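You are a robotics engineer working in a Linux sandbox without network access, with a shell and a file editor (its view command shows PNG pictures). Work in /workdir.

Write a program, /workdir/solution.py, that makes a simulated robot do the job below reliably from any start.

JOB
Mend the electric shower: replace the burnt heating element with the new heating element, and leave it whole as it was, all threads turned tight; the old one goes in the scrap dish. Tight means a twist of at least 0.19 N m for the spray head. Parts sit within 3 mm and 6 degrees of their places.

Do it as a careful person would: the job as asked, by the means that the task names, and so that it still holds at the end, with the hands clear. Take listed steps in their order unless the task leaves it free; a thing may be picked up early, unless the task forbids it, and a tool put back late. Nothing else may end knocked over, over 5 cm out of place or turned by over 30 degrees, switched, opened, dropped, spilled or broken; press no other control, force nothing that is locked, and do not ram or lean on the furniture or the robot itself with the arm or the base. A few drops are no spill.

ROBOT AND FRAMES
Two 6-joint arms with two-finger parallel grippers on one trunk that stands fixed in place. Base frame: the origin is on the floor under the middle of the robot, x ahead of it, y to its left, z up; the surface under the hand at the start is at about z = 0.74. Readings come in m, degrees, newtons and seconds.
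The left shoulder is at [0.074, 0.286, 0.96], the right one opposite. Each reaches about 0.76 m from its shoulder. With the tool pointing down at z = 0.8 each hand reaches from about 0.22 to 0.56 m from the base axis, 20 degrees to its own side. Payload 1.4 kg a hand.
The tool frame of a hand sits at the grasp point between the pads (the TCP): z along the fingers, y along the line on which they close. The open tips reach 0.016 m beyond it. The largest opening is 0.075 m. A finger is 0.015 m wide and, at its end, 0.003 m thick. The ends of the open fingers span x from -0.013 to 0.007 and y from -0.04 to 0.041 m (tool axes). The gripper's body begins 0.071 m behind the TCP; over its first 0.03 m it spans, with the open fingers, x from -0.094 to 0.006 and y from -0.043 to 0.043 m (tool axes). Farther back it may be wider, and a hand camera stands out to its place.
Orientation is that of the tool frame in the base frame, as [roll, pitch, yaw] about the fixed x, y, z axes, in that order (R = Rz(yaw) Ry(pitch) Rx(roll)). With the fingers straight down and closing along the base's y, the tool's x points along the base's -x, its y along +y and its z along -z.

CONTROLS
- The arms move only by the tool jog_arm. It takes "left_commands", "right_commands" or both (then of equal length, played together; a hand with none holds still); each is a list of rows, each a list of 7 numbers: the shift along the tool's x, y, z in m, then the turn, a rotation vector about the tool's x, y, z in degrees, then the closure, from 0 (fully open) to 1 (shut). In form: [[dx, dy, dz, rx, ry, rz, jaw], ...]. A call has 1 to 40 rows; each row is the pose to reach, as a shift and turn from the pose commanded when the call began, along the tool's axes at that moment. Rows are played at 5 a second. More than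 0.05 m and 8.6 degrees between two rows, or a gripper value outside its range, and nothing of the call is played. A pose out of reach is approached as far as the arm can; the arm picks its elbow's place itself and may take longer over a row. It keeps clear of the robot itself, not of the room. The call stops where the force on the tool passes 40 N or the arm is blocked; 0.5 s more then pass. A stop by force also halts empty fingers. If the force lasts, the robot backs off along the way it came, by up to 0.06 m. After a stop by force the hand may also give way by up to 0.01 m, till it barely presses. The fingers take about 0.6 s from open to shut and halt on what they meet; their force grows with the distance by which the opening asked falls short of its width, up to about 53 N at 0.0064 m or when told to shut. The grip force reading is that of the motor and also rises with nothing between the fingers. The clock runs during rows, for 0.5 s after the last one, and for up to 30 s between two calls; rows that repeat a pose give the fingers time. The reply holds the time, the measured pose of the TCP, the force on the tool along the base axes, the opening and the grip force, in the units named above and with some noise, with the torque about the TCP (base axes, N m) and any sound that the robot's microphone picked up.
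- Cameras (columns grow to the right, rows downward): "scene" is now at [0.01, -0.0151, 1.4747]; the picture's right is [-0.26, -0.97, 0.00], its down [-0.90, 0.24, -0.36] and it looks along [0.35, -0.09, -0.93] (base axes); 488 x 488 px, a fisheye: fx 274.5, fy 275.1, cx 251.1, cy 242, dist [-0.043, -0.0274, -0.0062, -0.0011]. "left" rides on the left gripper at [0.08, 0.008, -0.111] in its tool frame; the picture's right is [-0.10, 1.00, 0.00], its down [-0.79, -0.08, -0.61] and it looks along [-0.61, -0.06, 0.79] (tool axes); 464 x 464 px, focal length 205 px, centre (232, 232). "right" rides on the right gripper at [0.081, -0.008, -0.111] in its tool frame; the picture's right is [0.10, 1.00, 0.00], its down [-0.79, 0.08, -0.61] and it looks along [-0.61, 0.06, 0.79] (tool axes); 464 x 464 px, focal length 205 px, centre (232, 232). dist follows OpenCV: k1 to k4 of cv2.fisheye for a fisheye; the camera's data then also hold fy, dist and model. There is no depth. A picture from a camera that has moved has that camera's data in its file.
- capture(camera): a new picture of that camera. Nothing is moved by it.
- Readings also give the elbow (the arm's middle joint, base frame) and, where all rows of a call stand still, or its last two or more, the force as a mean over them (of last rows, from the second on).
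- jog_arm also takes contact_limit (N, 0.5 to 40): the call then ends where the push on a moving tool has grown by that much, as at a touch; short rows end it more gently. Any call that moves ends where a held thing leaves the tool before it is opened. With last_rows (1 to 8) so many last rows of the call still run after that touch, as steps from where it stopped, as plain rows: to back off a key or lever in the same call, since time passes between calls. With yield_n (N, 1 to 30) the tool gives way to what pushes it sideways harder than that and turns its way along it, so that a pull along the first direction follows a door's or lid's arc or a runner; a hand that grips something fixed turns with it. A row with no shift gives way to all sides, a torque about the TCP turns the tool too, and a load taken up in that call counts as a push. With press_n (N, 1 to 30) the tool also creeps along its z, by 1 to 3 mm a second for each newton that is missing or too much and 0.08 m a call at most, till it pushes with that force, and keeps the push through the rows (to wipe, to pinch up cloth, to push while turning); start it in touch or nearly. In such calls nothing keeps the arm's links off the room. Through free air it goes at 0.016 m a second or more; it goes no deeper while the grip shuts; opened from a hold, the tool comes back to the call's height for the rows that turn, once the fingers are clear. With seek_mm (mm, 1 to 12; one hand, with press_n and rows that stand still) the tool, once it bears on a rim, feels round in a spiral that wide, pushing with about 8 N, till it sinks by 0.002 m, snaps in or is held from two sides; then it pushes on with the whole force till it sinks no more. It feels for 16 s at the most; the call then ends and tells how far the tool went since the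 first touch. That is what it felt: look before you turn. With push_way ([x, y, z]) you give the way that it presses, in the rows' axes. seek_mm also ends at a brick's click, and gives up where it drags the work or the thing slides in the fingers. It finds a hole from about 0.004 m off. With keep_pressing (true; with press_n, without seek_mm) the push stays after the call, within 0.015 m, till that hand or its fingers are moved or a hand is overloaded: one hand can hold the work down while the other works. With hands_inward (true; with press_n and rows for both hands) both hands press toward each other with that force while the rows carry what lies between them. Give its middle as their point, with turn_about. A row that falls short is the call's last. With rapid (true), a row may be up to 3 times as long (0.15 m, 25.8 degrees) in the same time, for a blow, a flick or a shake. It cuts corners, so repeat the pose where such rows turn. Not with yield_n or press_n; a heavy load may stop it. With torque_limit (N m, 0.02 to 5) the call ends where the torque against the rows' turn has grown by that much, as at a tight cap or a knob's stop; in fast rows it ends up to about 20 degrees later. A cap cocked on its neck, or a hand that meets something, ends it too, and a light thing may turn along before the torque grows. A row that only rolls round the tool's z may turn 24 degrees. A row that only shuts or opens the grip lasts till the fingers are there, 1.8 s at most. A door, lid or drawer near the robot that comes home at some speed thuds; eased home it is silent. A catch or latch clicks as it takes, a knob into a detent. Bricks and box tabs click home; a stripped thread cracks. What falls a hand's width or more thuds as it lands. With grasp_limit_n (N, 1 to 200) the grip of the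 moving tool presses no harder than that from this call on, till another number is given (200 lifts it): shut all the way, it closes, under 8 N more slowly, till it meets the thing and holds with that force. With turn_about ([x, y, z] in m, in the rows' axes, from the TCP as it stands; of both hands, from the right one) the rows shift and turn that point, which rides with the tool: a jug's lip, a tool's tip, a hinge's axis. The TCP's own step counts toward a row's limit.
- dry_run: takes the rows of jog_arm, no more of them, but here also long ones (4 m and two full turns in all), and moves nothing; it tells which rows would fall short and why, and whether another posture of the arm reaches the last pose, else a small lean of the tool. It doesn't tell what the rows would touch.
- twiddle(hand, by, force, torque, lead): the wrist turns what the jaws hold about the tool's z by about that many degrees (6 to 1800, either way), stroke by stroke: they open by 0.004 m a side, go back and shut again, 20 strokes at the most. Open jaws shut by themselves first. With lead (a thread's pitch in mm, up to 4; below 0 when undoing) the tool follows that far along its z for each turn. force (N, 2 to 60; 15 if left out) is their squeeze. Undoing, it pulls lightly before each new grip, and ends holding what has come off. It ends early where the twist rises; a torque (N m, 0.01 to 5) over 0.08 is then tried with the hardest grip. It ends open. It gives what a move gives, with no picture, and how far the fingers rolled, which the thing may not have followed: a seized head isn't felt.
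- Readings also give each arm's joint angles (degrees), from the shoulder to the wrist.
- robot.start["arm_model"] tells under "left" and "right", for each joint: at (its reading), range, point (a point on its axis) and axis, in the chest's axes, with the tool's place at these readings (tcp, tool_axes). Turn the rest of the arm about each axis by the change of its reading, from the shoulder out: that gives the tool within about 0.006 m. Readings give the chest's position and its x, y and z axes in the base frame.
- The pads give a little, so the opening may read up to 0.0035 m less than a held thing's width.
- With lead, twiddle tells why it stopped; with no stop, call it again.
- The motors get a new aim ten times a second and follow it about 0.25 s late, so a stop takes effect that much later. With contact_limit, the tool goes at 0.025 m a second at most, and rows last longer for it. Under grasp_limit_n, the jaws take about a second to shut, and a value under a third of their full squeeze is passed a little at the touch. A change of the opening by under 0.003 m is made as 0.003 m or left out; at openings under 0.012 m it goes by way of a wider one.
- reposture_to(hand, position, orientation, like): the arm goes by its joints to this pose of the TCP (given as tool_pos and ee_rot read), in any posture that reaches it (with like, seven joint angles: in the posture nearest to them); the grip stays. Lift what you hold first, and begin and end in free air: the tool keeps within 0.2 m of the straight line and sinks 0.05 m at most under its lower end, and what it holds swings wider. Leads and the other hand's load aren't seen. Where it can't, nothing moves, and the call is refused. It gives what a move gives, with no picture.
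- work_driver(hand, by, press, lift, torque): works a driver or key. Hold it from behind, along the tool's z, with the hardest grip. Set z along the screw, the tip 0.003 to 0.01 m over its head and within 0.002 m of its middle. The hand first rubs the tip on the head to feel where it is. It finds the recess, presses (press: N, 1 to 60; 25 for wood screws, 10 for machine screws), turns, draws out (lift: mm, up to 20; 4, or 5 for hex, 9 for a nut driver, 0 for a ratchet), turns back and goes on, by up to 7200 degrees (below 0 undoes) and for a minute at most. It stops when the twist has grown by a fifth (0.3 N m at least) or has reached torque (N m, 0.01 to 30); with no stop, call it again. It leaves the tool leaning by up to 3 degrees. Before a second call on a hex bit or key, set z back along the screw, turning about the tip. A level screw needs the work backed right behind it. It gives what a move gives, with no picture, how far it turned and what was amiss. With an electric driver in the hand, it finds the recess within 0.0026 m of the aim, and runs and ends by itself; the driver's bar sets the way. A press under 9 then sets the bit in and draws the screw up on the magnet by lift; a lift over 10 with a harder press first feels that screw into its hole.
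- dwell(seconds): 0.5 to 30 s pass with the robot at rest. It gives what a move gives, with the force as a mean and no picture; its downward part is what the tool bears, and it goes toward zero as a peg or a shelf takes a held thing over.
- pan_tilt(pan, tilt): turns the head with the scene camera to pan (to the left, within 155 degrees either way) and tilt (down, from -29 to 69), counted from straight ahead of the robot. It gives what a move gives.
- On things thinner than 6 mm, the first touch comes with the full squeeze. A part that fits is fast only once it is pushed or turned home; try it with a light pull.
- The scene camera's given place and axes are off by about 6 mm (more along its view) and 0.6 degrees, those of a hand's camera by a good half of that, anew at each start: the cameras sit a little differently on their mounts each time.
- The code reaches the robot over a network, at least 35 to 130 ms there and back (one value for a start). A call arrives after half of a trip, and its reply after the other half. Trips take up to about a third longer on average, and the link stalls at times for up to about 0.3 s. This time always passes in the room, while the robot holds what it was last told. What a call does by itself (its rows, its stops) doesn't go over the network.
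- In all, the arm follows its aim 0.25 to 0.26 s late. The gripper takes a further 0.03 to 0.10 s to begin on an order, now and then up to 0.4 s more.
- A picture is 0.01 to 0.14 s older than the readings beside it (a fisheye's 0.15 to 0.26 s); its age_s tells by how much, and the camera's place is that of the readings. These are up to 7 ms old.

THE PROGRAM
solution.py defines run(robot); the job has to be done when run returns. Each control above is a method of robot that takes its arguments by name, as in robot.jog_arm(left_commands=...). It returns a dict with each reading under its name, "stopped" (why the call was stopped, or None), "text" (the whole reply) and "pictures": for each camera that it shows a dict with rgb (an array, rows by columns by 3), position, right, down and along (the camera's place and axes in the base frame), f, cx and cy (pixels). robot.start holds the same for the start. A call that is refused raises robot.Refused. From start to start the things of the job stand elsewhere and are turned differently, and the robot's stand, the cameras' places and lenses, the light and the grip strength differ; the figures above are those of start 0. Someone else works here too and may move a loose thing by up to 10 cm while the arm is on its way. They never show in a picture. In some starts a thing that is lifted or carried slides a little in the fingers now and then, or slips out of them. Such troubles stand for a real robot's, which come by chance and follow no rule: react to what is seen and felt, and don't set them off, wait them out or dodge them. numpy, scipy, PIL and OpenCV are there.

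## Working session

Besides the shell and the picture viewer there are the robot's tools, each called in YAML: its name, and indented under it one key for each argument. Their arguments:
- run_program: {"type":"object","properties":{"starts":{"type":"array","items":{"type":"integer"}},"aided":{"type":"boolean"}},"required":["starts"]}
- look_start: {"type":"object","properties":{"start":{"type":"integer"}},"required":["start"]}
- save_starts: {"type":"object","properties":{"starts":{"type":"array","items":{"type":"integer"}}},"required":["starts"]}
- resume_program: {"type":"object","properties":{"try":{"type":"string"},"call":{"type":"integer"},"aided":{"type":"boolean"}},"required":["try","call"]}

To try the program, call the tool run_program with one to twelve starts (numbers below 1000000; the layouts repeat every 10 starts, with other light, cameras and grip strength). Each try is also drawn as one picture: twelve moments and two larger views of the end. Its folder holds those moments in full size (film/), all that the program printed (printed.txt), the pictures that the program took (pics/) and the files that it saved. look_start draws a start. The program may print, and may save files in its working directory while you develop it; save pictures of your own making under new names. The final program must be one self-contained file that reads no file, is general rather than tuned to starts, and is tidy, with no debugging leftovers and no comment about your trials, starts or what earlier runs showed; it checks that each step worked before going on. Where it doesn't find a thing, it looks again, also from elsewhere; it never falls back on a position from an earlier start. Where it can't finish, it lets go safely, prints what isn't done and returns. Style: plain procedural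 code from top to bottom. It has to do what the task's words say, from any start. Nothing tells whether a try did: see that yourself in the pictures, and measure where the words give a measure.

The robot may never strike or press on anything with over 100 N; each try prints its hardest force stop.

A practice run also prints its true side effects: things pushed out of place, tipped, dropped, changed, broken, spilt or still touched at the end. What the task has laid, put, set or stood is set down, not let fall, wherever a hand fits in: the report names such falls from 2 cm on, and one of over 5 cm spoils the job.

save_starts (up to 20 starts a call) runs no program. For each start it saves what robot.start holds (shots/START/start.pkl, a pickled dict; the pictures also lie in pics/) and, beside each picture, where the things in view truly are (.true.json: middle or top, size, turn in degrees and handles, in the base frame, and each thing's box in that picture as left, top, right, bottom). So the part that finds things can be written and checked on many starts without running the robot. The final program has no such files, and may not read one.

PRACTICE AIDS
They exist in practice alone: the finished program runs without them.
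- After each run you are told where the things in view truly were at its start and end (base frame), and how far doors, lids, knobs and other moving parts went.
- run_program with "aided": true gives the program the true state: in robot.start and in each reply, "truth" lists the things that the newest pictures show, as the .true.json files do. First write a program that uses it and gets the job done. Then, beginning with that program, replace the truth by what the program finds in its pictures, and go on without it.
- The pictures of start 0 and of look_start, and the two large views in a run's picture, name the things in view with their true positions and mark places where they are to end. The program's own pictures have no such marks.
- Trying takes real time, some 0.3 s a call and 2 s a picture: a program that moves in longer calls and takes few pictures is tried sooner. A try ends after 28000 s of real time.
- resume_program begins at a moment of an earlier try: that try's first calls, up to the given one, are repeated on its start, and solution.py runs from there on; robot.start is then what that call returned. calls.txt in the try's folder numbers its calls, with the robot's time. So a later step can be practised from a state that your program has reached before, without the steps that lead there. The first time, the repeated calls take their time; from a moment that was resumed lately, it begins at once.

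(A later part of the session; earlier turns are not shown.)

View /workdir/tmp/m.png

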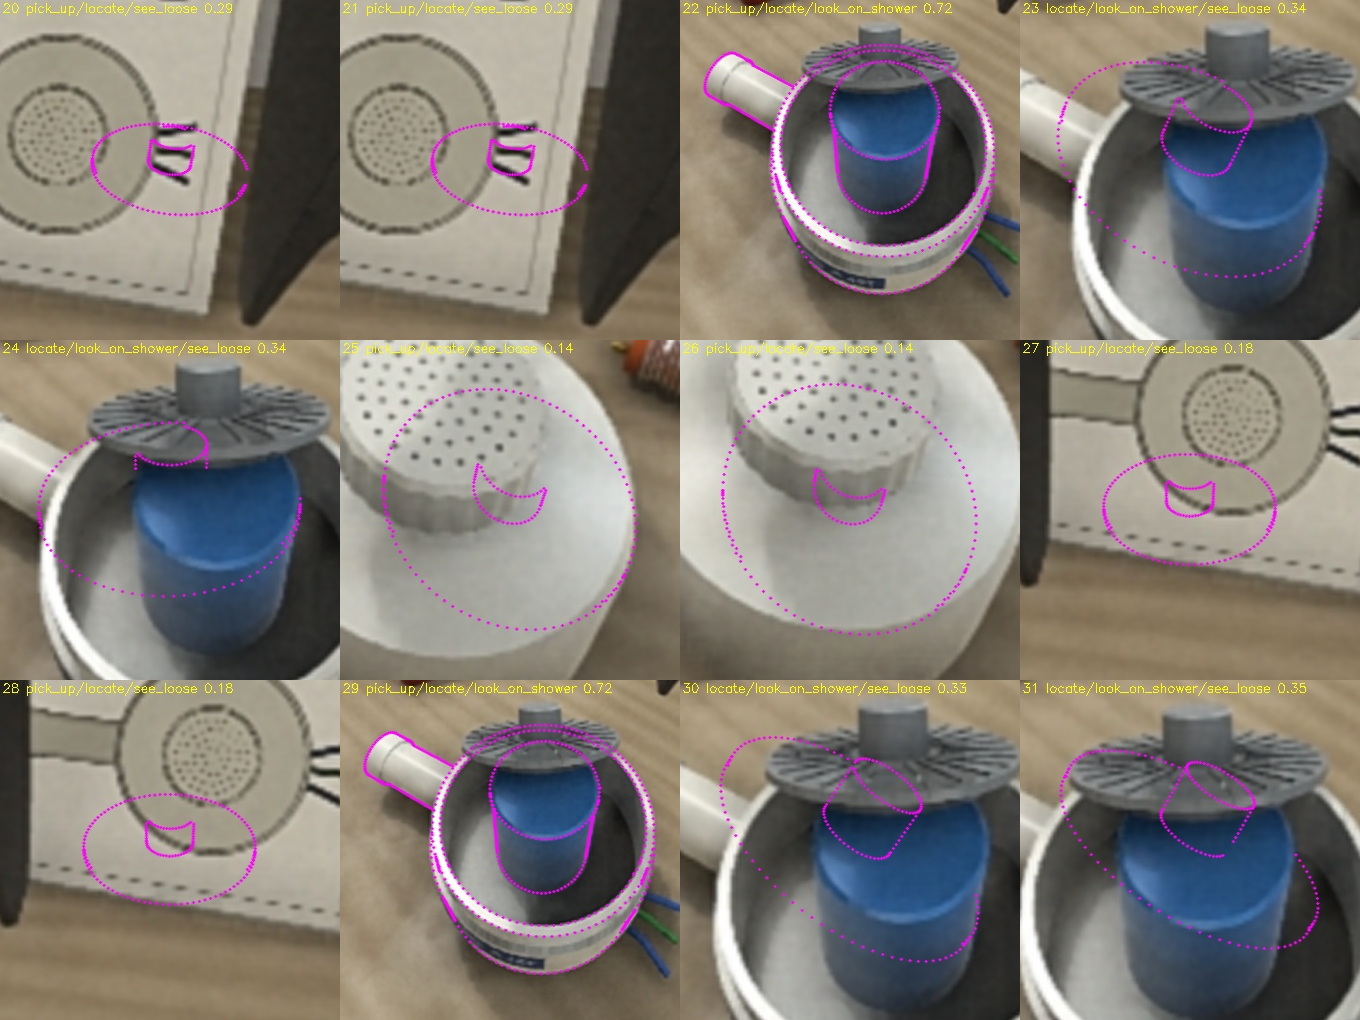

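```bash
cd /workdir; wc -l src/*.py; cat src/a_base.py
```

```text
  312 src/a_base.py
  310 src/b_vision.py
  200 src/c_find.py
  290 src/d_handle.py
   79 src/dbg.py
  486 src/e_job.py
 1677 total
"""Mend the electric shower: open it, change the heating element and close it again.

Things are found by fitting their outlines, drawn as solids of revolution, to the pictures.
Poses are 4 x 4 matrices in the base frame. Drawings are in mm, everything else is in m.
A step that does not work out raises RuntimeError and is then tried again.
"""
from functools import partial

import cv2
import numpy as np
from scipy.optimize import least_squares
from scipy.spatial.transform import Rotation

TABLE_Z = 0.74
UP = np.array([0.0, 0.0, 1.0])
JOB = {}   # the robot and what is known of the things on the table
ARMS = {}  # state of each arm


# ---------------------------------------------------------------- poses

def pose(place=(0, 0, 0), axes=np.eye(3)):
    T = np.eye(4)
    T[:3, :3], T[:3, 3] = axes, place
    return T


def turn(order, angles):
    return pose(axes=Rotation.from_euler(order, angles, degrees=True).as_matrix())


def inverse(T):
    return np.linalg.inv(T)


def apply(T, points):
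    return np.asarray(points) @ T[:3, :3].T + T[:3, 3]


def raised(T, height):
    return pose(UP * height) @ T


def gap(A, B):
    """Shift and rotation vector that lead from pose A to pose B."""
    return np.r_[B[:3, 3] - A[:3, 3], cv2.Rodrigues(B[:3, :3] @ A[:3, :3].T)[0].ravel()]


def nudged(T, change):
    return pose(T[:3, 3] + change[:3], cv2.Rodrigues(np.array(change[3:], float))[0] @ T[:3, :3])


def length(vector):
    return float(np.linalg.norm(vector))


def unit(vectors):
    return vectors / (np.linalg.norm(vectors, axis=-1, keepdims=True) + 1e-12)


def bearing(vector):
    return float(np.degrees(np.arctan2(vector[1], vector[0])))


def wrapped(angle, period=360):
    return (angle + period / 2) % period - period / 2


def upright(place, yaw=0.0):
    return pose(place) @ turn('z', yaw)


def heading_of(T):
    """Direction toward which a tool leans, or would lean."""
    return bearing(T[:3, 1]) - 90


def tilt(T):
    return float(np.degrees(np.arccos(np.clip(T[2, 2], -1, 1))))


def require(condition, trouble):
    if not condition:
        raise RuntimeError(trouble)


# ---------------------------------------------------------------- arms

JOINTS = [0, 1, 3, 4, 5, 6]
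STIFFNESS = np.array([80, 80, 80, 10, 10, 10.0])  # N m per radian
PAD = np.array([-0.0025, 0.0, 0.010])             # middle of the finger pads in the tool frame
OPEN = 0.075
ROWS = 30                                         # in one call
OTHER = {'left': 'right', 'right': 'left'}
REST = {'left': (0.25, 0.34, 0.97), 'right': (0.25, -0.38, 0.97)}
MOUNT = {'left': pose((0.080, 0.008, -0.111)) @ turn('xyz', (-37.76, 0, 95.59)),
         'right': pose((0.081, -0.008, -0.111)) @ turn('xyz', (-37.76, 0, 84.41))}


def pointing(place, yaw, lean=0.0):
    """Tool pose with the pads at a place and the fingers down, leaning toward the yaw."""
    return pose(place) @ turn('yz', (180 - lean, yaw)) @ pose(-PAD)


def set_up(robot):
    start = robot.start
    chest = pose(start['chest position'], np.array(start['chest axes']).T)
    JOB.clear()
    JOB.update(robot=robot, heard='')
    for hand in OTHER:
        model = start['arm_model'][hand]
        axis, point, at, limits = (np.array(model[key], float)[JOINTS] for key in ('axis', 'point', 'at', 'range'))
        axes = Rotation.from_matrix(np.array(model['tool_axes']).T).as_matrix()
        ARMS[hand] = dict(axis=unit(axis @ chest[:3, :3].T), point=apply(chest, point), at=np.radians(at),
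                          limits=np.radians(limits), tool=chest @ pose(model['tcp'], axes),
                          offset=np.zeros(6), mount=MOUNT[hand], jaw=0.0, part=None, held=None, stopped=False)
    take_readings(start)
    for hand in OTHER:
        aim_where_it_is(hand)


def forward(hand, angles):
    """Tool pose and Jacobian for these joint angles."""
    arm, T, axes, points = ARMS[hand], np.eye(4), [], []
    for axis, point, angle in zip(arm['axis'], arm['point'], angles - arm['at']):
        axes.append(T[:3, :3] @ axis)
        points.append(apply(T, point))
        R = cv2.Rodrigues(axis * angle)[0]
        T = T @ pose(point - R @ point, R)
    T = T @ arm['tool']
    return T, np.hstack([np.cross(axes, T[:3, 3] - np.array(points)), axes]).T


def solve(hand, goal, angles, margin=-10):
    """Joint angles for a tool pose, a margin away from the stops, and whether they reach it."""
    arm = ARMS[hand]
    low, high = (arm['limits'] + arm['offset'][:, None] + np.radians([margin, -margin])).T
    low[2] = max(low[2], np.radians(2 + 2 * margin))
    weight = np.array([1, 1, 1, 0.2, 0.2, 0.2])
    for _ in range(40):
        T, J = forward(hand, angles)
        miss, J = gap(T, goal) * weight, J * weight[:, None]
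        if length(miss) < 2e-5:
            break
        change = np.linalg.solve(J.T @ J + 1e-5 * np.eye(6), J.T @ miss)
        angles = np.clip(angles + change / max(1, length(change) / 0.4), low, high)
    return angles, length(miss) < 5e-4


def posture(hand, goal, margin):
    start = np.radians([facing(hand, goal[:3, 3]), 10, 100, 50, 90, 0]) + ARMS[hand]['offset']
    return solve(hand, goal, start, margin)


def reachable(hand, *goals, margin=6):
    return all(posture(hand, goal, margin)[1] for goal in goals)


def feasible(hand, *goals, margin=6):
    """Whether the arm reaches these poses and also keeps clear of the robot itself there."""
    if not reachable(hand, *goals, margin=margin):
        return False
    poses = [forward(hand, posture(hand, goal, margin)[0] - ARMS[hand]['offset'])[0] for goal in goals]
    verdict = JOB['robot'].dry_run(**rows(hand, [between(hand, ARMS[hand]['sent'], poses[0], 0.5)] + poses))['text']
    return 'short' not in verdict or 'short: row 1 (' in verdict


def facing(hand, place):
    """Direction in which the arm stretches to get to a place."""
    return bearing(place[:2] - ARMS[hand]['point'][0][:2])


def take_readings(reply):
    for hand, arm in ARMS.items():
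        read = pose(reply[hand + '_tool_pos']) @ turn('xyz', reply[hand + '_ee_rot'])
        arm['angles'] = solve(hand, read, np.radians(reply[hand + '_joint angles'])[JOINTS])[0]
        arm['width'] = reply[hand + '_width']
    JOB['reply'] = reply
    JOB['heard'] += ' '.join(line for line in reply['text'].splitlines() if line.startswith('heard'))


def tool(hand):
    """Where the tool truly is: the joint readings corrected by their measured offsets."""
    return forward(hand, ARMS[hand]['angles'] + ARMS[hand]['offset'])[0]


def aim_where_it_is(hand):
    arm = ARMS[hand]
    arm.update(sent=forward(hand, arm['angles'])[0], aim=tool(hand), push=np.zeros(3))


def between(hand, A, B, share):
    """A pose on the way from A to B, on which the wrist rolls through its middle and not against its stops."""
    first, last = (facing(hand, T[:3, 3]) + wrapped(heading_of(T) - facing(hand, T[:3, 3])) for T in (A, B))
    roll = np.r_[np.zeros(5), np.radians(last - first)]
    return nudged(nudged(A, share * gap(A, nudged(B, -roll))), share * roll)


def in_steps(hand, poses, step, swing, least=0.0):
    """Stations from the first pose through the others, at most a step and a swing apart."""
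    stations = []
    for A, B in zip(poses, poses[1:]):
        change = 2 * gap(A, between(hand, A, B, 0.5))
        count = int(least + max(length(change[:3]) / step, np.degrees(length(change[3:])) / swing)) + 1
        stations += [between(hand, A, B, (k + 1) / count) for k in range(count)]
    return stations


def path(hand, *goals, push=(0, 0, 0), step=0.03, swing=6.0):
    """Motor poses from the present aim through the goals, while the soft joints build up a push."""
    arm = ARMS[hand]
    stations = in_steps(hand, (arm['aim'],) + goals, step, swing, length(push - arm['push']) / 3 / len(goals))
    angles, poses = arm['angles'] + arm['offset'], [arm['sent']]
    for station, force in zip(stations, np.linspace(arm['push'], push, len(stations) + 1)[1:]):
        angles, reached = solve(hand, station, angles, 2)
        poses.append(forward(hand, angles - arm['offset'] + force @ forward(hand, angles)[1][:3] / STIFFNESS)[0])
    require(reached, f'a place is out of reach of the {hand} hand')
    arm.update(aim=goals[-1], push=np.array(push, float))
    return in_steps(hand, poses, 0.048, 8.2)


def rows(hand, poses):
    changes = [gap(np.eye(4), inverse(ARMS[hand]['sent']) @ T) for T in poses]
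    return {hand + '_commands': [np.r_[x[:3], np.degrees(x[3:]), ARMS[hand]['jaw']].tolist() for x in changes]}


def attempt(paths, **options):
    """Run the paths of one or both hands; returns why they were stopped, if they were."""
    count = max(len(poses) for poses in paths.values())
    for first in range(0, count, ROWS):
        pieces = {hand: (poses + poses[-1:] * count)[first:min(first + ROWS, count)] for hand, poses in paths.items()}
        commands = {key: value for hand in paths for key, value in rows(hand, pieces[hand]).items()}
        take_readings(JOB['robot'].jog_arm(**commands, **options))
        stopped = JOB['reply']['stopped'] or ('out of reach' if 'out of reach' in JOB['reply']['text'] else None)
        for hand in paths:
            ARMS[hand]['sent'] = pieces[hand][-1]
            if stopped:
                aim_where_it_is(hand)
                ARMS[hand]['stopped'] = True
        if stopped:
            return stopped
    return None


def play(paths):
    stopped = attempt(paths)
    require(not stopped, f'a move was stopped: {stopped}')


def move(hand, *goals, **how):
    play({hand: path(hand, *goals, **how)})


def jaws(hand, opening):
    ARMS[hand]['jaw'] = float(np.clip(1 - opening / OPEN, 0, 1))
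    play({hand: [ARMS[hand]['sent']]})


def grip(hand, width, name):
    jaws(hand, 0)
    require(-0.006 < ARMS[hand]['width'] - width < 0.003, f'the fingers missed the {name}')


def within_reach(hand, T, margin=3):
    """The pose itself or, where the arm does not get there, the nearest one toward its shoulder."""
    back = apply(turn('z', facing(hand, T[:3, 3])), (-0.01, 0, 0))
    return next((pose(back * k) @ T for k in range(25) if reachable(hand, pose(back * k) @ T, margin=margin)), T)


def travel(hand, goal, height):
    """Go to a pose by way of a safe height."""
    stations = [within_reach(hand, raised(T, height - T[2, 3])) for T in (ARMS[hand]['aim'], goal) if T[2, 3] < height - 0.002]
    move(hand, *stations, goal, step=0.035)


def lift(hand, height):
    move(hand, within_reach(hand, raised(ARMS[hand]['aim'], height)), step=0.015)


def relax(*hands):
    """Take all push and twist out of the arms by aiming them where they are."""
    for hand in hands:
        ARMS[hand].update(aim=within_reach(hand, raised(tool(hand), 0.002)), push=np.zeros(3))
    attempt({hand: path(hand, ARMS[hand]['aim']) for hand in hands})


def renew_aim(hand):
    """After a stop the commanded pose is known only roughly: command it anew as a whole."""
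    if not ARMS[hand]['stopped']:
        return
    sent, ARMS[hand]['stopped'] = ARMS[hand]['sent'], False
    angles = Rotation.from_matrix(sent[:3, :3]).as_euler('xyz', degrees=True)
    take_readings(JOB['robot'].reposture_to(hand=hand, position=sent[:3, 3].tolist(), orientation=angles.tolist(),
                                            like=list(JOB['reply'][hand + '_joint angles'])))


def settle(hand, goal, tolerance=0.001, way=UP):
    """Come to a pose along a way, aiming off until friction leaves the tool on that line."""
    aim = goal
    for _ in range(5):
        move(hand, pose(way * 0.008) @ aim, aim, step=0.02)
        miss = gap(tool(hand), goal)
        if length(np.cross(miss[:3], way)) < tolerance:
            return nudged(aim, 0.5 * miss) @ inverse(goal)
        aim = nudged(aim, 0.8 * miss)
    return aim @ inverse(goal)


def rest(*hands):
    for hand in hands:
        if length(ARMS[hand]['aim'][:3, 3] - REST[hand]) > 0.03:
            travel(hand, pointing(REST[hand], 0), 0.9)
```

```bash
cd /workdir; cat src/b_vision.py
```

```text
# ---------------------------------------------------------------- drawings of the things

# Colours are logarithms against the table: brightness, red over blue, green over the two.
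MIX = np.array([[1 / 3, 1 / 3, 1 / 3], [1, 0, -1], [-0.5, 1, -0.5]], np.float32)
WOOD, WHITE, WALL, SHADE = (0, 0, 0), (0.44, -0.25, 0), (0.08, -0.22, 0), (-0.18, -0.22, 0)
GREY, SLATE, BLUE, NAVY = (0, -0.3, 0), (-0.6, -0.3, 0), (-0.08, -1.03, 0), (-0.5, -0.6, 0)
ORANGE, RUST, COIL = (-0.15, 0.78, -0.12), (-0.7, 1.0, -0.12), (-0.45, 0, 0)
BLACK, BRASS, ROOM = (-1.2, -0.15, 0), (-0.1, 0.9, 0.3), (np.nan, -0.22, 0)  # the room may be light or dark


def lathe(start, *steps, at=np.eye(4), outlined=True):
    """Solid of revolution from a start (radius, height) by steps (radius, height, colour)."""
    profile = np.array([start] + [step[:2] for step in steps], float) / 1000
    profile[:, 1] += 1e-6 * np.arange(len(profile))
    return dict(profile=profile, colours=np.array([step[2] for step in steps], float), at=at, outlined=outlined)


def placed(shape, T):
    return [dict(solid, at=T @ solid['at']) for solid in shape]


def element_shape(top, side, coil):
    return [lathe((0, 7), (12.2, 7, side), (12.2, 14, side), (11.5, 14, side), (11.5, 35.6, coil),
                  (12.2, 35.6, side), (12.2, 49, side), (0, 49, top))]


PIN_PLACES = [pose((x, 0, 0)) for x in (-0.006, 0.006)]
PIPE_HEIGHT, PIPE_WIDTH = 0.0276, 0.026
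PIPE = lathe((13, 54), (13, 102.5, WALL), (14.4, 102.5, WALL), (14.4, 114.6, WALL), (8, 114.6, SHADE), (0, 114.6, BLACK),
             at=pose(UP * PIPE_HEIGHT) @ turn('y', 90))
BODY = [lathe((46, 0), (53.6, 13.4, WOOD), (56, 44, WALL), (53.3, 44, WALL), (53.3, 60, WALL), (49.5, 60, WHITE),
              (49.5, 24.8, SHADE), (19.5, 24.8, SHADE), (19.5, 31.1, SLATE), (17.1, 31.1, WALL), (17.1, 24.8, SLATE),
              (0, 24.8, SLATE)),
        PIPE, lathe((10.5, 25), (10.5, 32.8, BRASS), (0, 32.8, BRASS), outlined=False)]
BODY += [lathe((2.3, 33), (0, 33, BLACK), at=at) for at in PIN_PLACES]

# seat: height of the part's foot in the shower; entry: how much higher it rests when it misses the seat;
# grip: height on the part where the pads hold it; width: its width there.
HEAD = dict(name='spray head', seat=0.046, entry=0.014, grip=0.0625, width=0.058, lean=0, radius=0.058, height=0.072, colour=WHITE,
            shape=[lathe((0, 0), (58, 0, SHADE), (58.1, 17, WALL), (54.9, 46.8, WALL), (29.1, 52.8, WHITE),
                         (29.1, 70, SHADE), (0, 72, WHITE))])
BAFFLE = dict(name='baffle plate', seat=0.075, entry=0.005, grip=0.020, width=0.022, lean=10, radius=0.040, height=0.025, colour=GREY,
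              shape=[lathe((0, 6), (40, 6, SLATE), (40, 9, GREY), (10.9, 9.4, GREY), (10.9, 25, SLATE), (0, 25, GREY))])
CHAMBER = dict(name='heating chamber', seat=0.025, entry=0.0043, grip=0.042, width=0.049, lean=10, radius=0.025, height=0.056, colour=BLUE,
               shape=[lathe((0, 0), (24, 0, NAVY), (24, 53, NAVY), (25, 53, NAVY), (25, 56, NAVY), (0, 56, BLUE))])
BURNT = dict(name='burnt element', seat=0.026, entry=0.0055, grip=0.0425, width=0.0245, lean=10, radius=0.0122, height=0.049, colour=BLACK,
             shape=element_shape(BLACK, BLACK, BLACK))
NEW = dict(BURNT, name='new element', colour=ORANGE, shape=element_shape(ORANGE, RUST, COIL))


def shower_shape():
    """The shower with the parts that are in it now."""
    return BODY + [solid for part in JOB['fitted']
                   for solid in placed(part['shape'], pose(UP * (part['seat'] + JOB['loose'] * (part is HEAD))))]


def finger_lines(side, width):
    """Outer edge, tip and inner edge of one finger as the hand's camera sees them, in the tool frame."""
    outer = [(5.7, 3.3, 13), (5.8, 6.9, -9), (5.8, 14.4, -28), (5.9, 22, -46)]
    lines = outer, [(3.7, 0.8, 18.3), (3.7, 1.6, 18.3)], [(-34.2, 0, -25), (-10.6, 0, 10)]
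    return [(np.array(line) / 1000 + (0, width / 2, 0)) * (1, side, 1) for line in lines]


# ---------------------------------------------------------------- pictures

SIZE = 464
PIXELS = np.stack(np.meshgrid(np.arange(SIZE), np.arange(SIZE)), axis=-1).astype(float)


def project(cam, points):
    X = (points - cam['at'][:3, 3]) @ cam['at'][:3, :3]
    return X[..., :2] / np.maximum(X[..., 2:], 1e-3) * cam['f'] + cam['centre']


def rays(cam, pixels):
    ahead = np.ones(pixels.shape[:-1] + (1,))
    return unit(np.concatenate([(pixels - cam['centre']) / cam['f'], ahead], axis=-1) @ cam['at'][:3, :3].T)


def at_height(cam, pixels, z):
    eye, ways = cam['at'][:3, 3], rays(cam, pixels)
    return eye + ways * (z - eye[2]) / np.minimum(ways[..., 2:], -1e-3)


def sample(image, pixels):
    flat = pixels.reshape(-1, 2).astype(np.float32)
    grid = np.vstack([flat, np.zeros((-len(flat) % 1024, 2), np.float32)]).reshape(-1, 1024, 2)
    values = cv2.remap(image, grid, None, cv2.INTER_LINEAR, borderMode=cv2.BORDER_REPLICATE)
    return values.reshape((-1,) + image.shape[2:])[:len(flat)].reshape(pixels.shape[:-1] + image.shape[2:])


def camera(name, at=None):
    picture = JOB['robot'].capture(camera=name)['pictures'][name]
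    if at is None:
        axes = np.array([picture['right'], picture['down'], picture['along']]).T
        at = pose(picture['position'], Rotation.from_matrix(axes).as_matrix())
    return dict(at=at, f=picture['f'], centre=np.array([picture['cx'], picture['cy']]) - 0.5, data=picture,
                image=cv2.GaussianBlur(picture['rgb'].astype(np.float32), (0, 0), 0.6) + 12,
                hidden=np.zeros((SIZE, SIZE), np.uint8))


def look(hand):
    """Picture of a hand's camera, with the fingers of both hands marked as hiding things."""
    cam = camera(hand, tool(hand) @ ARMS[hand]['mount'])
    for owner, arm in ARMS.items():
        for side in (1, -1) if owner == hand or arm['part'] is None else ():
            y = arm['width'] / 2
            root = np.array([(x, y + out, -0.07) for x in (0.006, -0.045) for out in (0, 0.025)]) * (1, side, 1)
            outer, tip, inner = finger_lines(side, arm['width'])
            for corners in ((outer[:2], tip, inner), (outer[1:], inner[:1], root)):
                points = apply(tool(owner), np.vstack(corners))
                if apply(inverse(cam['at']), points)[:, 2].min() > 0.01:
                    cv2.fillConvexPoly(cam['hidden'], cv2.convexHull(project(cam, points).round().astype(np.int32)), 1)
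    cam['hidden'][int(project(cam, apply(tool(hand), (-0.094, 0, -0.071)))[1]):] = 1
    cam['hidden'] = cv2.dilate(cam['hidden'], np.ones((3, 3)))
    return cam


def overview():
    """Scene picture redrawn as if its camera looked straight down."""
    fisheye = camera('scene')
    data, (cx, cy) = fisheye['data'], fisheye['centre']
    cam = dict(fisheye, at=pose(fisheye['at'][:3, 3]) @ turn('xz', (180, -90)), f=320.0, centre=np.array([232.0, 420.0]))
    ways = rays(cam, PIXELS) @ fisheye['at'][:3, :3]
    lens = np.array([[data['f'], 0, cx], [0, data['fy'], cy], [0, 0, 1]])
    pixels = cv2.fisheye.projectPoints(ways.reshape(-1, 1, 3), np.zeros(3), np.zeros(3), lens, np.array(data['dist'], float))[0]
    cam['image'] = sample(fisheye['image'], pixels.reshape(SIZE, SIZE, 2))
    return with_colours(cam)


def with_colours(cam):
    ground, colours = at_height(cam, PIXELS, TABLE_Z), np.log(cam['image']) @ MIX.T
    table = (np.abs(ground[..., 0] - 0.45) < 0.28) & (np.abs(ground[..., 1] + 0.04) < 0.56) & (cam['hidden'] == 0)
    return dict(cam, table=table, colours=colours - np.median(colours[table], axis=0))


# ---------------------------------------------------------------- fitting outlines

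def cast(shape, eye, ways):
    """Distance and colour of what each ray from the eye meets first."""
    depth = np.full(len(ways), np.inf)
    colour = np.where(ways[:, 2:] < (TABLE_Z - eye[2]) / np.hypot(0.55, TABLE_Z - eye[2]), WOOD, ROOM)
    for solid in shape:
        start, v = apply(inverse(solid['at']), eye), ways @ solid['at'][:3, :3]
        (r0, z0), (r1, z1) = solid['profile'][:-1].T[:, :, None], solid['profile'][1:].T[:, :, None]
        slope, ahead = (r1 - r0) / (z1 - z0), -(v @ start)
        o = start + ahead[:, None] * v
        radius, growth = r0 + slope * (o[:, 2] - z0), slope * v[:, 2]
        a = v[:, 0] ** 2 + v[:, 1] ** 2 - growth ** 2
        b = o[:, 0] * v[:, 0] + o[:, 1] * v[:, 1] - radius * growth
        c = o[:, 0] ** 2 + o[:, 1] ** 2 - radius ** 2
        with np.errstate(invalid='ignore', divide='ignore'):
            for sign in (-1, 1):
                t = (-b + sign * np.sqrt(b * b - a * c)) / a
                z = o[:, 2] + t * v[:, 2]
                t = np.where(((z - z0) * (z - z1) <= 0) & (t + ahead > 0), t + ahead, np.inf)
                nearer = t.min(axis=0) < depth
                depth[nearer], colour[nearer] = t.min(axis=0)[nearer], solid['colours'][t.argmin(axis=0)[nearer]]
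    return depth, colour


def contour(solid, eye, spacing=0.003):
    """Points and directions along a solid's rims and along its sides as seen from the eye."""
    e, profile, points, ways = apply(inverse(solid['at']), eye), solid['profile'], [], []
    for r, z in profile[profile[:, 0] > 0]:
        a = np.linspace(0, 2 * np.pi, int(2 * np.pi * np.sqrt(r * 0.05) / spacing) + 1, endpoint=False)
        points.append(np.c_[r * np.cos(a), r * np.sin(a), z + 0 * a])
        ways.append(np.c_[-np.sin(a), np.cos(a), 0 * a])
    for (r0, z0), (r1, z1) in zip(profile, profile[1:]):
        cosine = (r0 + (r1 - r0) / (z1 - z0) * (e[2] - z0)) / (np.hypot(e[0], e[1]) + 1e-9)
        if abs(z1 - z0) > 0.001 and abs(cosine) < 0.99:
            count = int(np.hypot(r1 - r0, z1 - z0) / (0.5 * spacing)) + 1
            for a in np.arctan2(e[1], e[0]) + np.arccos(cosine) * np.array([1, -1]):
                foot, top = (np.array([r * np.cos(a), r * np.sin(a), z]) for r, z in ((r0, z0), (r1, z1)))
                points.append(np.linspace(foot, top, 2 * count + 1)[1::2])
                ways.append(np.tile(top - foot, (count, 1)))
    return apply(solid['at'], np.vstack(points)), np.vstack(ways) @ solid['at'][:3, :3].T


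def across(cam, points, ways):
    pixels = project(cam, points)
    return pixels, unit(project(cam, points + 1e-4 * unit(ways)) - pixels)[:, ::-1] * (-1, 1)


def outline(cam, shape, behind=(), all_of_it=False):
    """Visible outline of a shape: points, pixels, normals and the colour step to expect across it."""
    eye, scene = cam['at'][:3, 3], list(shape) + list(behind)
    points, ways = (np.vstack(x) for x in zip(*(contour(solid, eye) for solid in shape if solid['outlined'])))
    pixels, normals = across(cam, points, ways)
    beside = [rays(cam, pixels + side * normals) for side in (-0.7, 0.7)]
    depth, colour = cast(scene, eye, np.vstack(beside + [unit(points - eye)]))
    before, after, _ = np.split(colour, 3)
    steps = np.nan_to_num(after - before)
    seen = (np.linalg.norm(steps, axis=1) > 0.1) & ((pixels > 3) & (pixels < SIZE - 4)).all(axis=1)
    seen &= np.split(depth, 3)[2] > np.linalg.norm(points - eye, axis=1) - 0.002
    if not all_of_it:
        seen &= sample(cam['hidden'], pixels) == 0
    return points[seen], pixels[seen], normals[seen], unit(steps)[seen]


def find_edges(cam, edges, reach, faint):
    """How far from each outline pixel the picture has the expected step, how surely, and how that moves with the point."""
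    points, pixels, normals, steps = edges
    s = np.arange(-np.ceil(2.2 * reach) - 1.5, np.ceil(2.2 * reach) + 1.6, 0.5)
    line, along = pixels[:, None] + s[:, None] * normals[:, None], (normals[:, ::-1] * (1, -1))[:, None]
    values = sample(cam['image'], np.stack([line - along, line, line + along])).mean(axis=0)
    change = (values[:, 2:] - values[:, :-2]) / values.mean(axis=1, keepdims=True) @ MIX.T
    match = (change * steps[:, None]).sum(axis=2)
    a, b, c = match[:, :-2], match[:, 1:-1], match[:, 2:]
    offsets = s[2:-2] + np.clip(0.25 * (a - c) / np.minimum(a - 2 * b + c, -1e-9), -0.5, 0.5)
    weights = np.where((b > a) & (b >= c) & (b > 0), b ** 2 / (b ** 2 + faint ** 2), 0) * np.exp(-0.5 * (offsets / reach) ** 2)
    best = np.arange(len(pixels)), weights.argmax(axis=1)
    X = apply(inverse(cam['at']), points)
    slopes = np.c_[normals, -(normals * X[:, :2]).sum(axis=1) / X[:, 2]] * cam['f'] / X[:, 2:]
    return offsets[best], weights[best], slopes @ cam['at'][:3, :3].T


def align(views, guess, spread, reaches=(4, 3, 3, 2, 2, 1.5, 1, 1), faint=0.04):
    """Pose at which the edges that views(pose) expects lie on those of the pictures, and the share of them found.

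    spread tells how far the guess may be off: along x, y, z in mm, then about x, y, z in degrees.
    """
    T, prior = guess, 1 / np.r_[np.array(spread[:3]) / 1000, np.radians(spread[3:])] ** 2
    for reach in reaches:
        pairs = views(T)
        points = np.vstack([edges[0] for _, edges in pairs])
        if len(points) < 15:
            return T, 0.0
        offsets, weights, slopes = (np.concatenate(x) for x in zip(*(find_edges(*pair, reach, faint) for pair in pairs)))
        J, change = np.c_[slopes, np.cross(points - T[:3, 3], slopes)], np.zeros(6)
        for _ in range(4):
            w = weights / (reach ** 2 + ((offsets - J @ change) / 0.6) ** 2)
            change = np.linalg.solve(J.T * w @ J + np.diag(prior), J.T @ (w * offsets) + prior * gap(T, guess))
        T = nudged(T, change)
    return T, float(weights.mean())


def fit(cam, shape, guess, spread, behind=(), **how):
    return align(lambda T: [(cam, outline(cam, placed(shape, T), behind))], guess, spread, **how)


def search(cam, shape, guesses, spread, behind=(), window=20, scales=(1.0,)):
    """Slide the outline over the picture around each guess and fit it at the best places."""
    if 'gradient' not in cam:
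        small = cv2.pyrDown(np.log(cam['image']) @ MIX.T)
        gradient = np.dstack([cv2.Sobel(small, cv2.CV_32F, 1, 0), cv2.Sobel(small, cv2.CV_32F, 0, 1)]) / 8
        gradient /= np.sqrt((gradient ** 2).sum(axis=2, keepdims=True) + 0.05 ** 2)
        cam['gradient'] = np.pad(gradient * (1 - cam['hidden'][::2, ::2, None]), ((60, 60), (60, 60), (0, 0)))
    eye, found = cam['at'][:3, 3], []
    for guess in guesses:
        for scale in scales:
            place = eye + (guess[:3, 3] - eye) * scale
            _, pixels, normals, steps = outline(cam, placed(shape, pose(place, guess[:3, :3])), behind, all_of_it=True)
            votes = np.zeros((2 * window + 1,) * 2, np.float32)
            for (u, v), edge in zip(np.round(pixels / 2).astype(int) + 60, np.c_[steps * normals[:, :1], steps * normals[:, 1:]]):
                votes += cam['gradient'][v - window:v + window + 1, u - window:u + window + 1] @ edge.astype(np.float32)
            peaks = np.argwhere(votes == cv2.dilate(votes, np.ones((5, 5))))
            for v, u in peaks[np.argsort(-votes[tuple(peaks.T)])[:3]]:
                way = rays(cam, project(cam, place) + 2 * (np.array([u, v]) - window))
                weighted = way / np.square(spread[:3])
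                moved = eye + way * (weighted @ (place - eye)) / (weighted @ way)
                found.append((votes[v, u] / (len(pixels) + 20), pose(moved, guess[:3, :3])))
    found.sort(key=lambda entry: -entry[0])
    starts = guesses[:1] + [T for _, T in found[:4 + len(guesses) // 3]]
    return max((fit(cam, shape, T, spread, behind) for T in starts), key=lambda result: result[1])


# ---------------------------------------------------------------- calibration

def calibrate_camera(hand):
    """Find how the camera sits on its mount from where it sees the hand's own fingers."""
    shots = []
    for opening in (0.025, OPEN):
        jaws(hand, opening)
        shots.append((camera(hand, MOUNT[hand]), ARMS[hand]['width']))

    def finger_edges(cam, width, T):
        points, ways = [], []
        for side in (1, -1):
            for line, count in zip(finger_lines(side, width), (14, 4, 25)):
                for a, b in zip(line, line[1:]):
                    points.append(np.linspace(a, b, 2 * count + 1)[1::2])
                    ways.append(np.tile((a - b) * side, (count, 1)))
        points = apply(T, np.vstack(points))
        return (points, *across(cam, points, np.vstack(ways)), np.tile([1.0, 0, 0], (len(points), 1)))

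    T, share = align(lambda T: [(cam, finger_edges(cam, width, T)) for cam, width in shots], np.eye(4),
                     (3, 3, 3, 0.25, 0.25, 0.25), reaches=(10, 10, 8, 6, 4, 3, 2, 1.5, 1, 1), faint=0.15)
    require(share > 0.4, f'the {hand} camera does not see its fingers clearly')
    ARMS[hand]['mount'] = inverse(T) @ MOUNT[hand]


def calibrate_joints(hand, views, shower, doubt):
    """Joint offsets under which all views (joint angles, shower in the tool frame) show one upright shower."""
    yaw, noise = bearing(shower[:3, 0]), np.r_[[0.0015] * 3, np.radians([0.5, 0.5, 1.0])]

    def standing(x):
        return upright(np.r_[shower[:2, 3] + x[6:8], TABLE_Z], yaw + x[8])

    def misses(x):
        seen = [gap(standing(x), forward(hand, angles + x[:6])[0] @ relative) / noise for angles, relative in views]
        return np.concatenate(seen + [x[:6] / np.radians(3), x[6:8] / doubt, x[8:] / (500 * doubt)])

    x = least_squares(misses, np.zeros(9), x_scale=[0.05] * 6 + [0.01, 0.01, 3]).x
    arm = ARMS[hand]
    arm['offset'] = x[:6]
    arm['aim'] = forward(hand, solve(hand, arm['sent'], arm['angles'])[0] + arm['offset'])[0]
    return standing(x)
```

```bash
cd /workdir; cat src/c_find.py
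```

```text
# ---------------------------------------------------------------- finding things

FOUND = 0.45                             # share of an outline that has to be found in the picture
ANYWHERE = (30, 30, 20, 5, 5, 10)        # doubts about a pose, in mm and degrees
ON_TABLE = (20, 20, 2, 0.7, 0.7, 10)
SHOWER_DOUBT = (15, 15, 4, 3, 3, 8)
ASKEW = (15, 15, 6, 12, 12, 10)
IN_FINGERS = (3, 3, 2, 3, 3, 0.1)


def red_area(cam):
    colours = cv2.GaussianBlur(cam['colours'], (0, 0), 1.5)
    return cv2.morphologyEx(((colours[..., 2] < -0.17) & (colours[..., 1] > 0.15)).astype(np.uint8),
                            cv2.MORPH_OPEN, np.ones((11, 11))) > 0


def spots_like(cam, part, z, count=3):
    """Places in the overview that have the part's colour and size, the likeliest first."""
    alike = np.exp(-(((cam['colours'] - part['colour']) / (0.5, 0.1 + 0.5 * abs(part['colour'][1]), 0.2)) ** 2).sum(axis=2))
    alike *= cv2.dilate(red_area(cam).astype(np.uint8), np.ones((9, 9))) == 0
    blur = 0.6 * part['radius'] * cam['f'] / (cam['at'][2, 3] - z)
    score = (cv2.GaussianBlur(alike, (0, 0), blur) - cv2.GaussianBlur(alike, (0, 0), 2.5 * blur)) * cam['table']
    peaks = np.argwhere((score == cv2.dilate(score, np.ones((25, 25)))) & (score > 0.04))
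    peaks = peaks[np.argsort(-score[tuple(peaks.T)])[:count]]
    return [at_height(cam, PIXELS[v, u], z) for v, u in peaks]


def survey(*hands):
    """Move hands out of the way and note from above what stands on the table."""
    rest(*hands)
    cam = overview()
    warm = cv2.morphologyEx((cam['colours'][..., 1] > 0.13).astype(np.uint8), cv2.MORPH_OPEN, np.ones((2, 2))) > 0
    JOB['clutter'] = at_height(cam, PIXELS[warm & cam['table']], TABLE_Z + 0.01)[:, :2]
    see_dish(cam)
    return cam


def spot_shower(cam):
    """Pose of the shower in the overview: first its round body, then the way its pipe points."""
    shape, eye = [solid for solid in shower_shape() if solid is not PIPE], cam['at'][:3, 3]
    spots = [(spot, 8) for spot in spots_like(cam, HEAD, TABLE_Z + 0.07) if HEAD in JOB['fitted']]
    spots += [(JOB['shower'][:3, 3], 30)] if 'shower' in JOB else []
    fits = [search(cam, shape, [upright(np.r_[spot[:2], TABLE_Z])], (20, 20, 3, 0.3, 0.3, 0.1), window=window)
            for spot, window in spots]
    T, share = max(fits, key=lambda result: result[1], default=(None, 0))
    require(share > 0.3, 'the shower is not to be seen')

    def paleness(yaw):
        points = apply(upright(T[:3, 3], yaw), [(x, y, 0.03) for x in (0.07, 0.085, 0.1, 0.11) for y in (-0.01, 0, 0.01)])
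        hidden = np.isfinite(cast(placed(shape, T), eye, unit(points - eye))[0])
        return np.where(hidden, 0.08, np.minimum(0.2, -sample(cam['colours'], project(cam, points))[:, 1])).mean()

    return upright(T[:3, 3], max(range(0, 360, 3), key=paleness))


def see_shower(hand, cam=None):
    """Measure the shower's pose anew with a hand's camera; where the fit is poor, search more widely from there."""
    cam, shape = cam or look(hand), shower_shape()
    behind = [solid for owner, arm in ARMS.items() if arm['part'] and arm['part'] not in JOB['fitted']
              for solid in placed(arm['part']['shape'], tool(owner) @ arm['held'])]
    T, share = search(cam, shape, [JOB['shower'] @ turn('z', yaw) for yaw in (0, -6, 6)], SHOWER_DOUBT, behind, window=14)
    if share < 0.6:
        guesses = [upright(np.r_[T[:2, 3], JOB['shower'][2, 3]], bearing(T[:3, 0]) + yaw) for yaw in (0, -10, 10)]
        wider = search(cam, shape, guesses, (20, 20, 10, 3, 3, 8), behind, window=24, scales=(0.9, 1.0, 1.1))
        T, share = max((T, share), wider, key=lambda result: result[1])
    JOB['lost'] = share < FOUND
    require(not JOB['lost'], f'the {hand} hand does not see the shower where it was')
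    JOB['shower'] = T
    return T


def see_held(hand, part, cam=None, behind=()):
    """Check that the part is still between the fingers and measure how it sits there."""
    arm = ARMS[hand]
    require(abs(arm['width'] - part['width']) < 0.006, f'the {part["name"]} has slipped out of the fingers')
    T, share = search(cam or look(hand), part['shape'], [tool(hand) @ arm['held']], IN_FINGERS, behind, window=6)
    require(share > FOUND, f'the {part["name"]} is not to be seen between the fingers')
    arm['held'] = inverse(tool(hand)) @ T
    return T


def free_spot(near, radius, suits, avoid=()):
    """The place closest to a wanted one that has room around it and suits the arms."""
    grid = np.array([(x, y) for x in np.arange(-0.3, 0.3, 0.01) for y in np.arange(-0.3, 0.3, 0.01)]) + near[:2]
    grid = grid[(grid[:, 0] > 0.17 + radius) & (grid[:, 0] < 0.62) & (np.abs(grid[:, 1]) < 0.46)]
    room = np.full(len(grid), 1.0)
    for centre, size in [(point, 0) for point in JOB['clutter'][::3]] + list(avoid):
        room = np.minimum(room, np.linalg.norm(grid - centre[:2], axis=1) - size)
    cost = np.linalg.norm(grid - near[:2], axis=1) + 20 * np.maximum(0, radius - room)
    for spot in grid[np.argsort(cost)[:600]]:
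        if suits(np.r_[spot, TABLE_Z]):
            return np.r_[spot, TABLE_Z]
    raise RuntimeError('there is no free place within reach')


def looks_like(cam, part, T, behind):
    """Whether the picture has the part's colours where the part would show."""
    eye, spread = cam['at'][:3, 3], np.linspace(-0.7, 0.7, 5) * part['radius']
    points = apply(T, [(x, y, z) for x in spread for y in spread for z in np.linspace(0.3, 0.9, 4) * part['height']])
    depth, expected = cast(placed(part['shape'], T), eye, unit(points - eye))
    shown = depth < cast(behind, eye, unit(points - eye))[0]
    seen = sample(with_colours(cam)['colours'], project(cam, points))
    return shown.any() and (np.abs((seen - expected)[shown].mean(axis=0)) < (0.5, 0.5, 0.3)).all()


def middle_of(part, T):
    return apply(T, UP * part['height'] / 2)


def on_shower(part, T):
    return length(middle_of(part, T)[:2] - JOB['shower'][:2, 3]) < 0.06 and middle_of(part, T)[2] > TABLE_Z + 0.03


def can_roll(part):
    return part['radius'] < part['height'] / 2


def see_loose(cam, part, guesses, window=12):
    """Pose of a loose part near one of the guesses, or None; a second search starts from the result of the first."""
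    doubt, behind = (ASKEW, placed(shower_shape(), JOB['shower'])) if on_shower(part, guesses[0]) else (ON_TABLE, [])
    first = search(cam, part['shape'], guesses, doubt, behind, window=window)
    shift = (middle_of(part, first[0]) - middle_of(part, guesses[0])) * (1, 1, 0)
    second = search(cam, part['shape'], [first[0]] + [pose(shift) @ T for T in guesses], doubt, behind, window=8)
    T, share = max(first, second, key=lambda result: result[1])
    return T if share > (0.72 if part is BURNT else FOUND) and looks_like(cam, part, T, behind) else None


def slanting(part, middle, slant, yaw):
    return pose(middle) @ turn('yz', (slant, yaw)) @ pose(-UP * part['height'] / 2)


def ways_to_rest(part, place):
    """Poses in which a part may stand or lie with its middle over a place."""
    place = np.r_[place[:2], TABLE_Z]
    lying = [slanting(part, place + UP * part['radius'], 90, yaw) for yaw in range(0, 360, 20) if can_roll(part)]
    return [upright(place + UP * (0.007 if part is NEW else 0))] + lying


def ways_to_lean(part):
    """Poses in which a part that has fallen onto the shower may have come to rest there."""
    middle = apply(JOB['shower'], UP * (part['seat'] + part['height'] / 2))
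    leaning = [slanting(part, middle - UP * 0.01 * (slant > 70), slant, yaw)
               for slant in ((25, 55, 85) if can_roll(part) else (20, 35)) for yaw in range(0, 360, 30)]
    return [slanting(part, middle + UP * part['entry'], 0, 0)] + leaning


def nearer_hand(place):
    return 'left' if place[1] > 0.03 else 'right'


def look_down_at(hand, spot, height=0.135):
    """Bring a hand's camera over a place on the table and take a picture."""
    rest(OTHER[hand])
    jaws(hand, OPEN)
    stands = [within_reach(hand, pointing(np.r_[spot[:2], TABLE_Z + height], facing(hand, spot) + swing, lean))
              for swing, lean in ((0, 15), (0, -10), (40, 15), (-40, 15), (75, 15), (-75, 15))]
    travel(hand, next((T for T in stands if feasible(hand, raised(T, 0.03), T, margin=3)), stands[0]), HIGH)
    return look(hand)


def look_on_shower(part):
    """Pose of a part that has fallen onto the shower, or None."""
    cam = look_down_at('right', JOB['shower'][:3, 3], 0.16)
    if part is not HEAD:
        T, share = search(cam, shower_shape(), [JOB['shower']], SHOWER_DOUBT, window=14)
        JOB['shower'] = T if share > FOUND else JOB['shower']
    return see_loose(cam, part, ways_to_lean(part), window=22)


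def locate(part):
    """Pose of a loose part: each place that has its colour from above is looked at from close by."""
    spots = spots_like(survey('left', 'right'), part, TABLE_Z + 0.025, count=8)
    last = JOB['last seen'].pop(part['name'], None)
    spots = spots[:3] if last is None else [spot for spot in spots if length(spot[:2] - last[:2]) < 0.25][:2] + [last]
    beside = [spot for spot in spots if length(spot[:2] - JOB['shower'][:2, 3]) > 0.06]
    looks = [lambda spot=spot: see_loose(look_down_at(nearer_hand(spot), spot), part, ways_to_rest(part, spot), window=22)
             for spot in beside]
    fell_there = last is not None and length(last[:2] - JOB['shower'][:2, 3]) < 0.06
    looks.insert(0 if fell_there else len(looks), partial(look_on_shower, part))
    for look_there in looks:
        T = look_there()
        if T is not None:
            return T
    raise RuntimeError(f'the {part["name"]} is not to be found')


def see_dish(cam):
    """Note the middle of the dish, where both its foot and its rim look red; tells whether all of it was seen."""
    grid = np.stack(np.meshgrid(np.arange(0.15, 0.75, 0.003), np.arange(-0.5, 0.55, 0.003), [TABLE_Z]), axis=-1)[:, :, 0]
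    red = np.pad(red_area(cam)[1:-1, 1:-1], 1).astype(np.uint8)
    inside = sample(red, project(cam, grid + UP * 0.003)) & sample(red, project(cam, grid + UP * 0.022))
    count, labels, sizes, _ = cv2.connectedComponentsWithStats(inside)
    if count < 2 or sizes[1:, cv2.CC_STAT_AREA].max() < 400:
        return False
    middle, sides, _ = cv2.minAreaRect(grid[labels == 1 + sizes[1:, cv2.CC_STAT_AREA].argmax()][:, :2].astype(np.float32))
    JOB['dish'] = np.r_[middle, TABLE_Z + 0.004]
    say('   dish', JOB['dish'] * 1000, np.array(sides) * 1000)
    return min(sides) > 0.075 and max(sides) > 0.105
```

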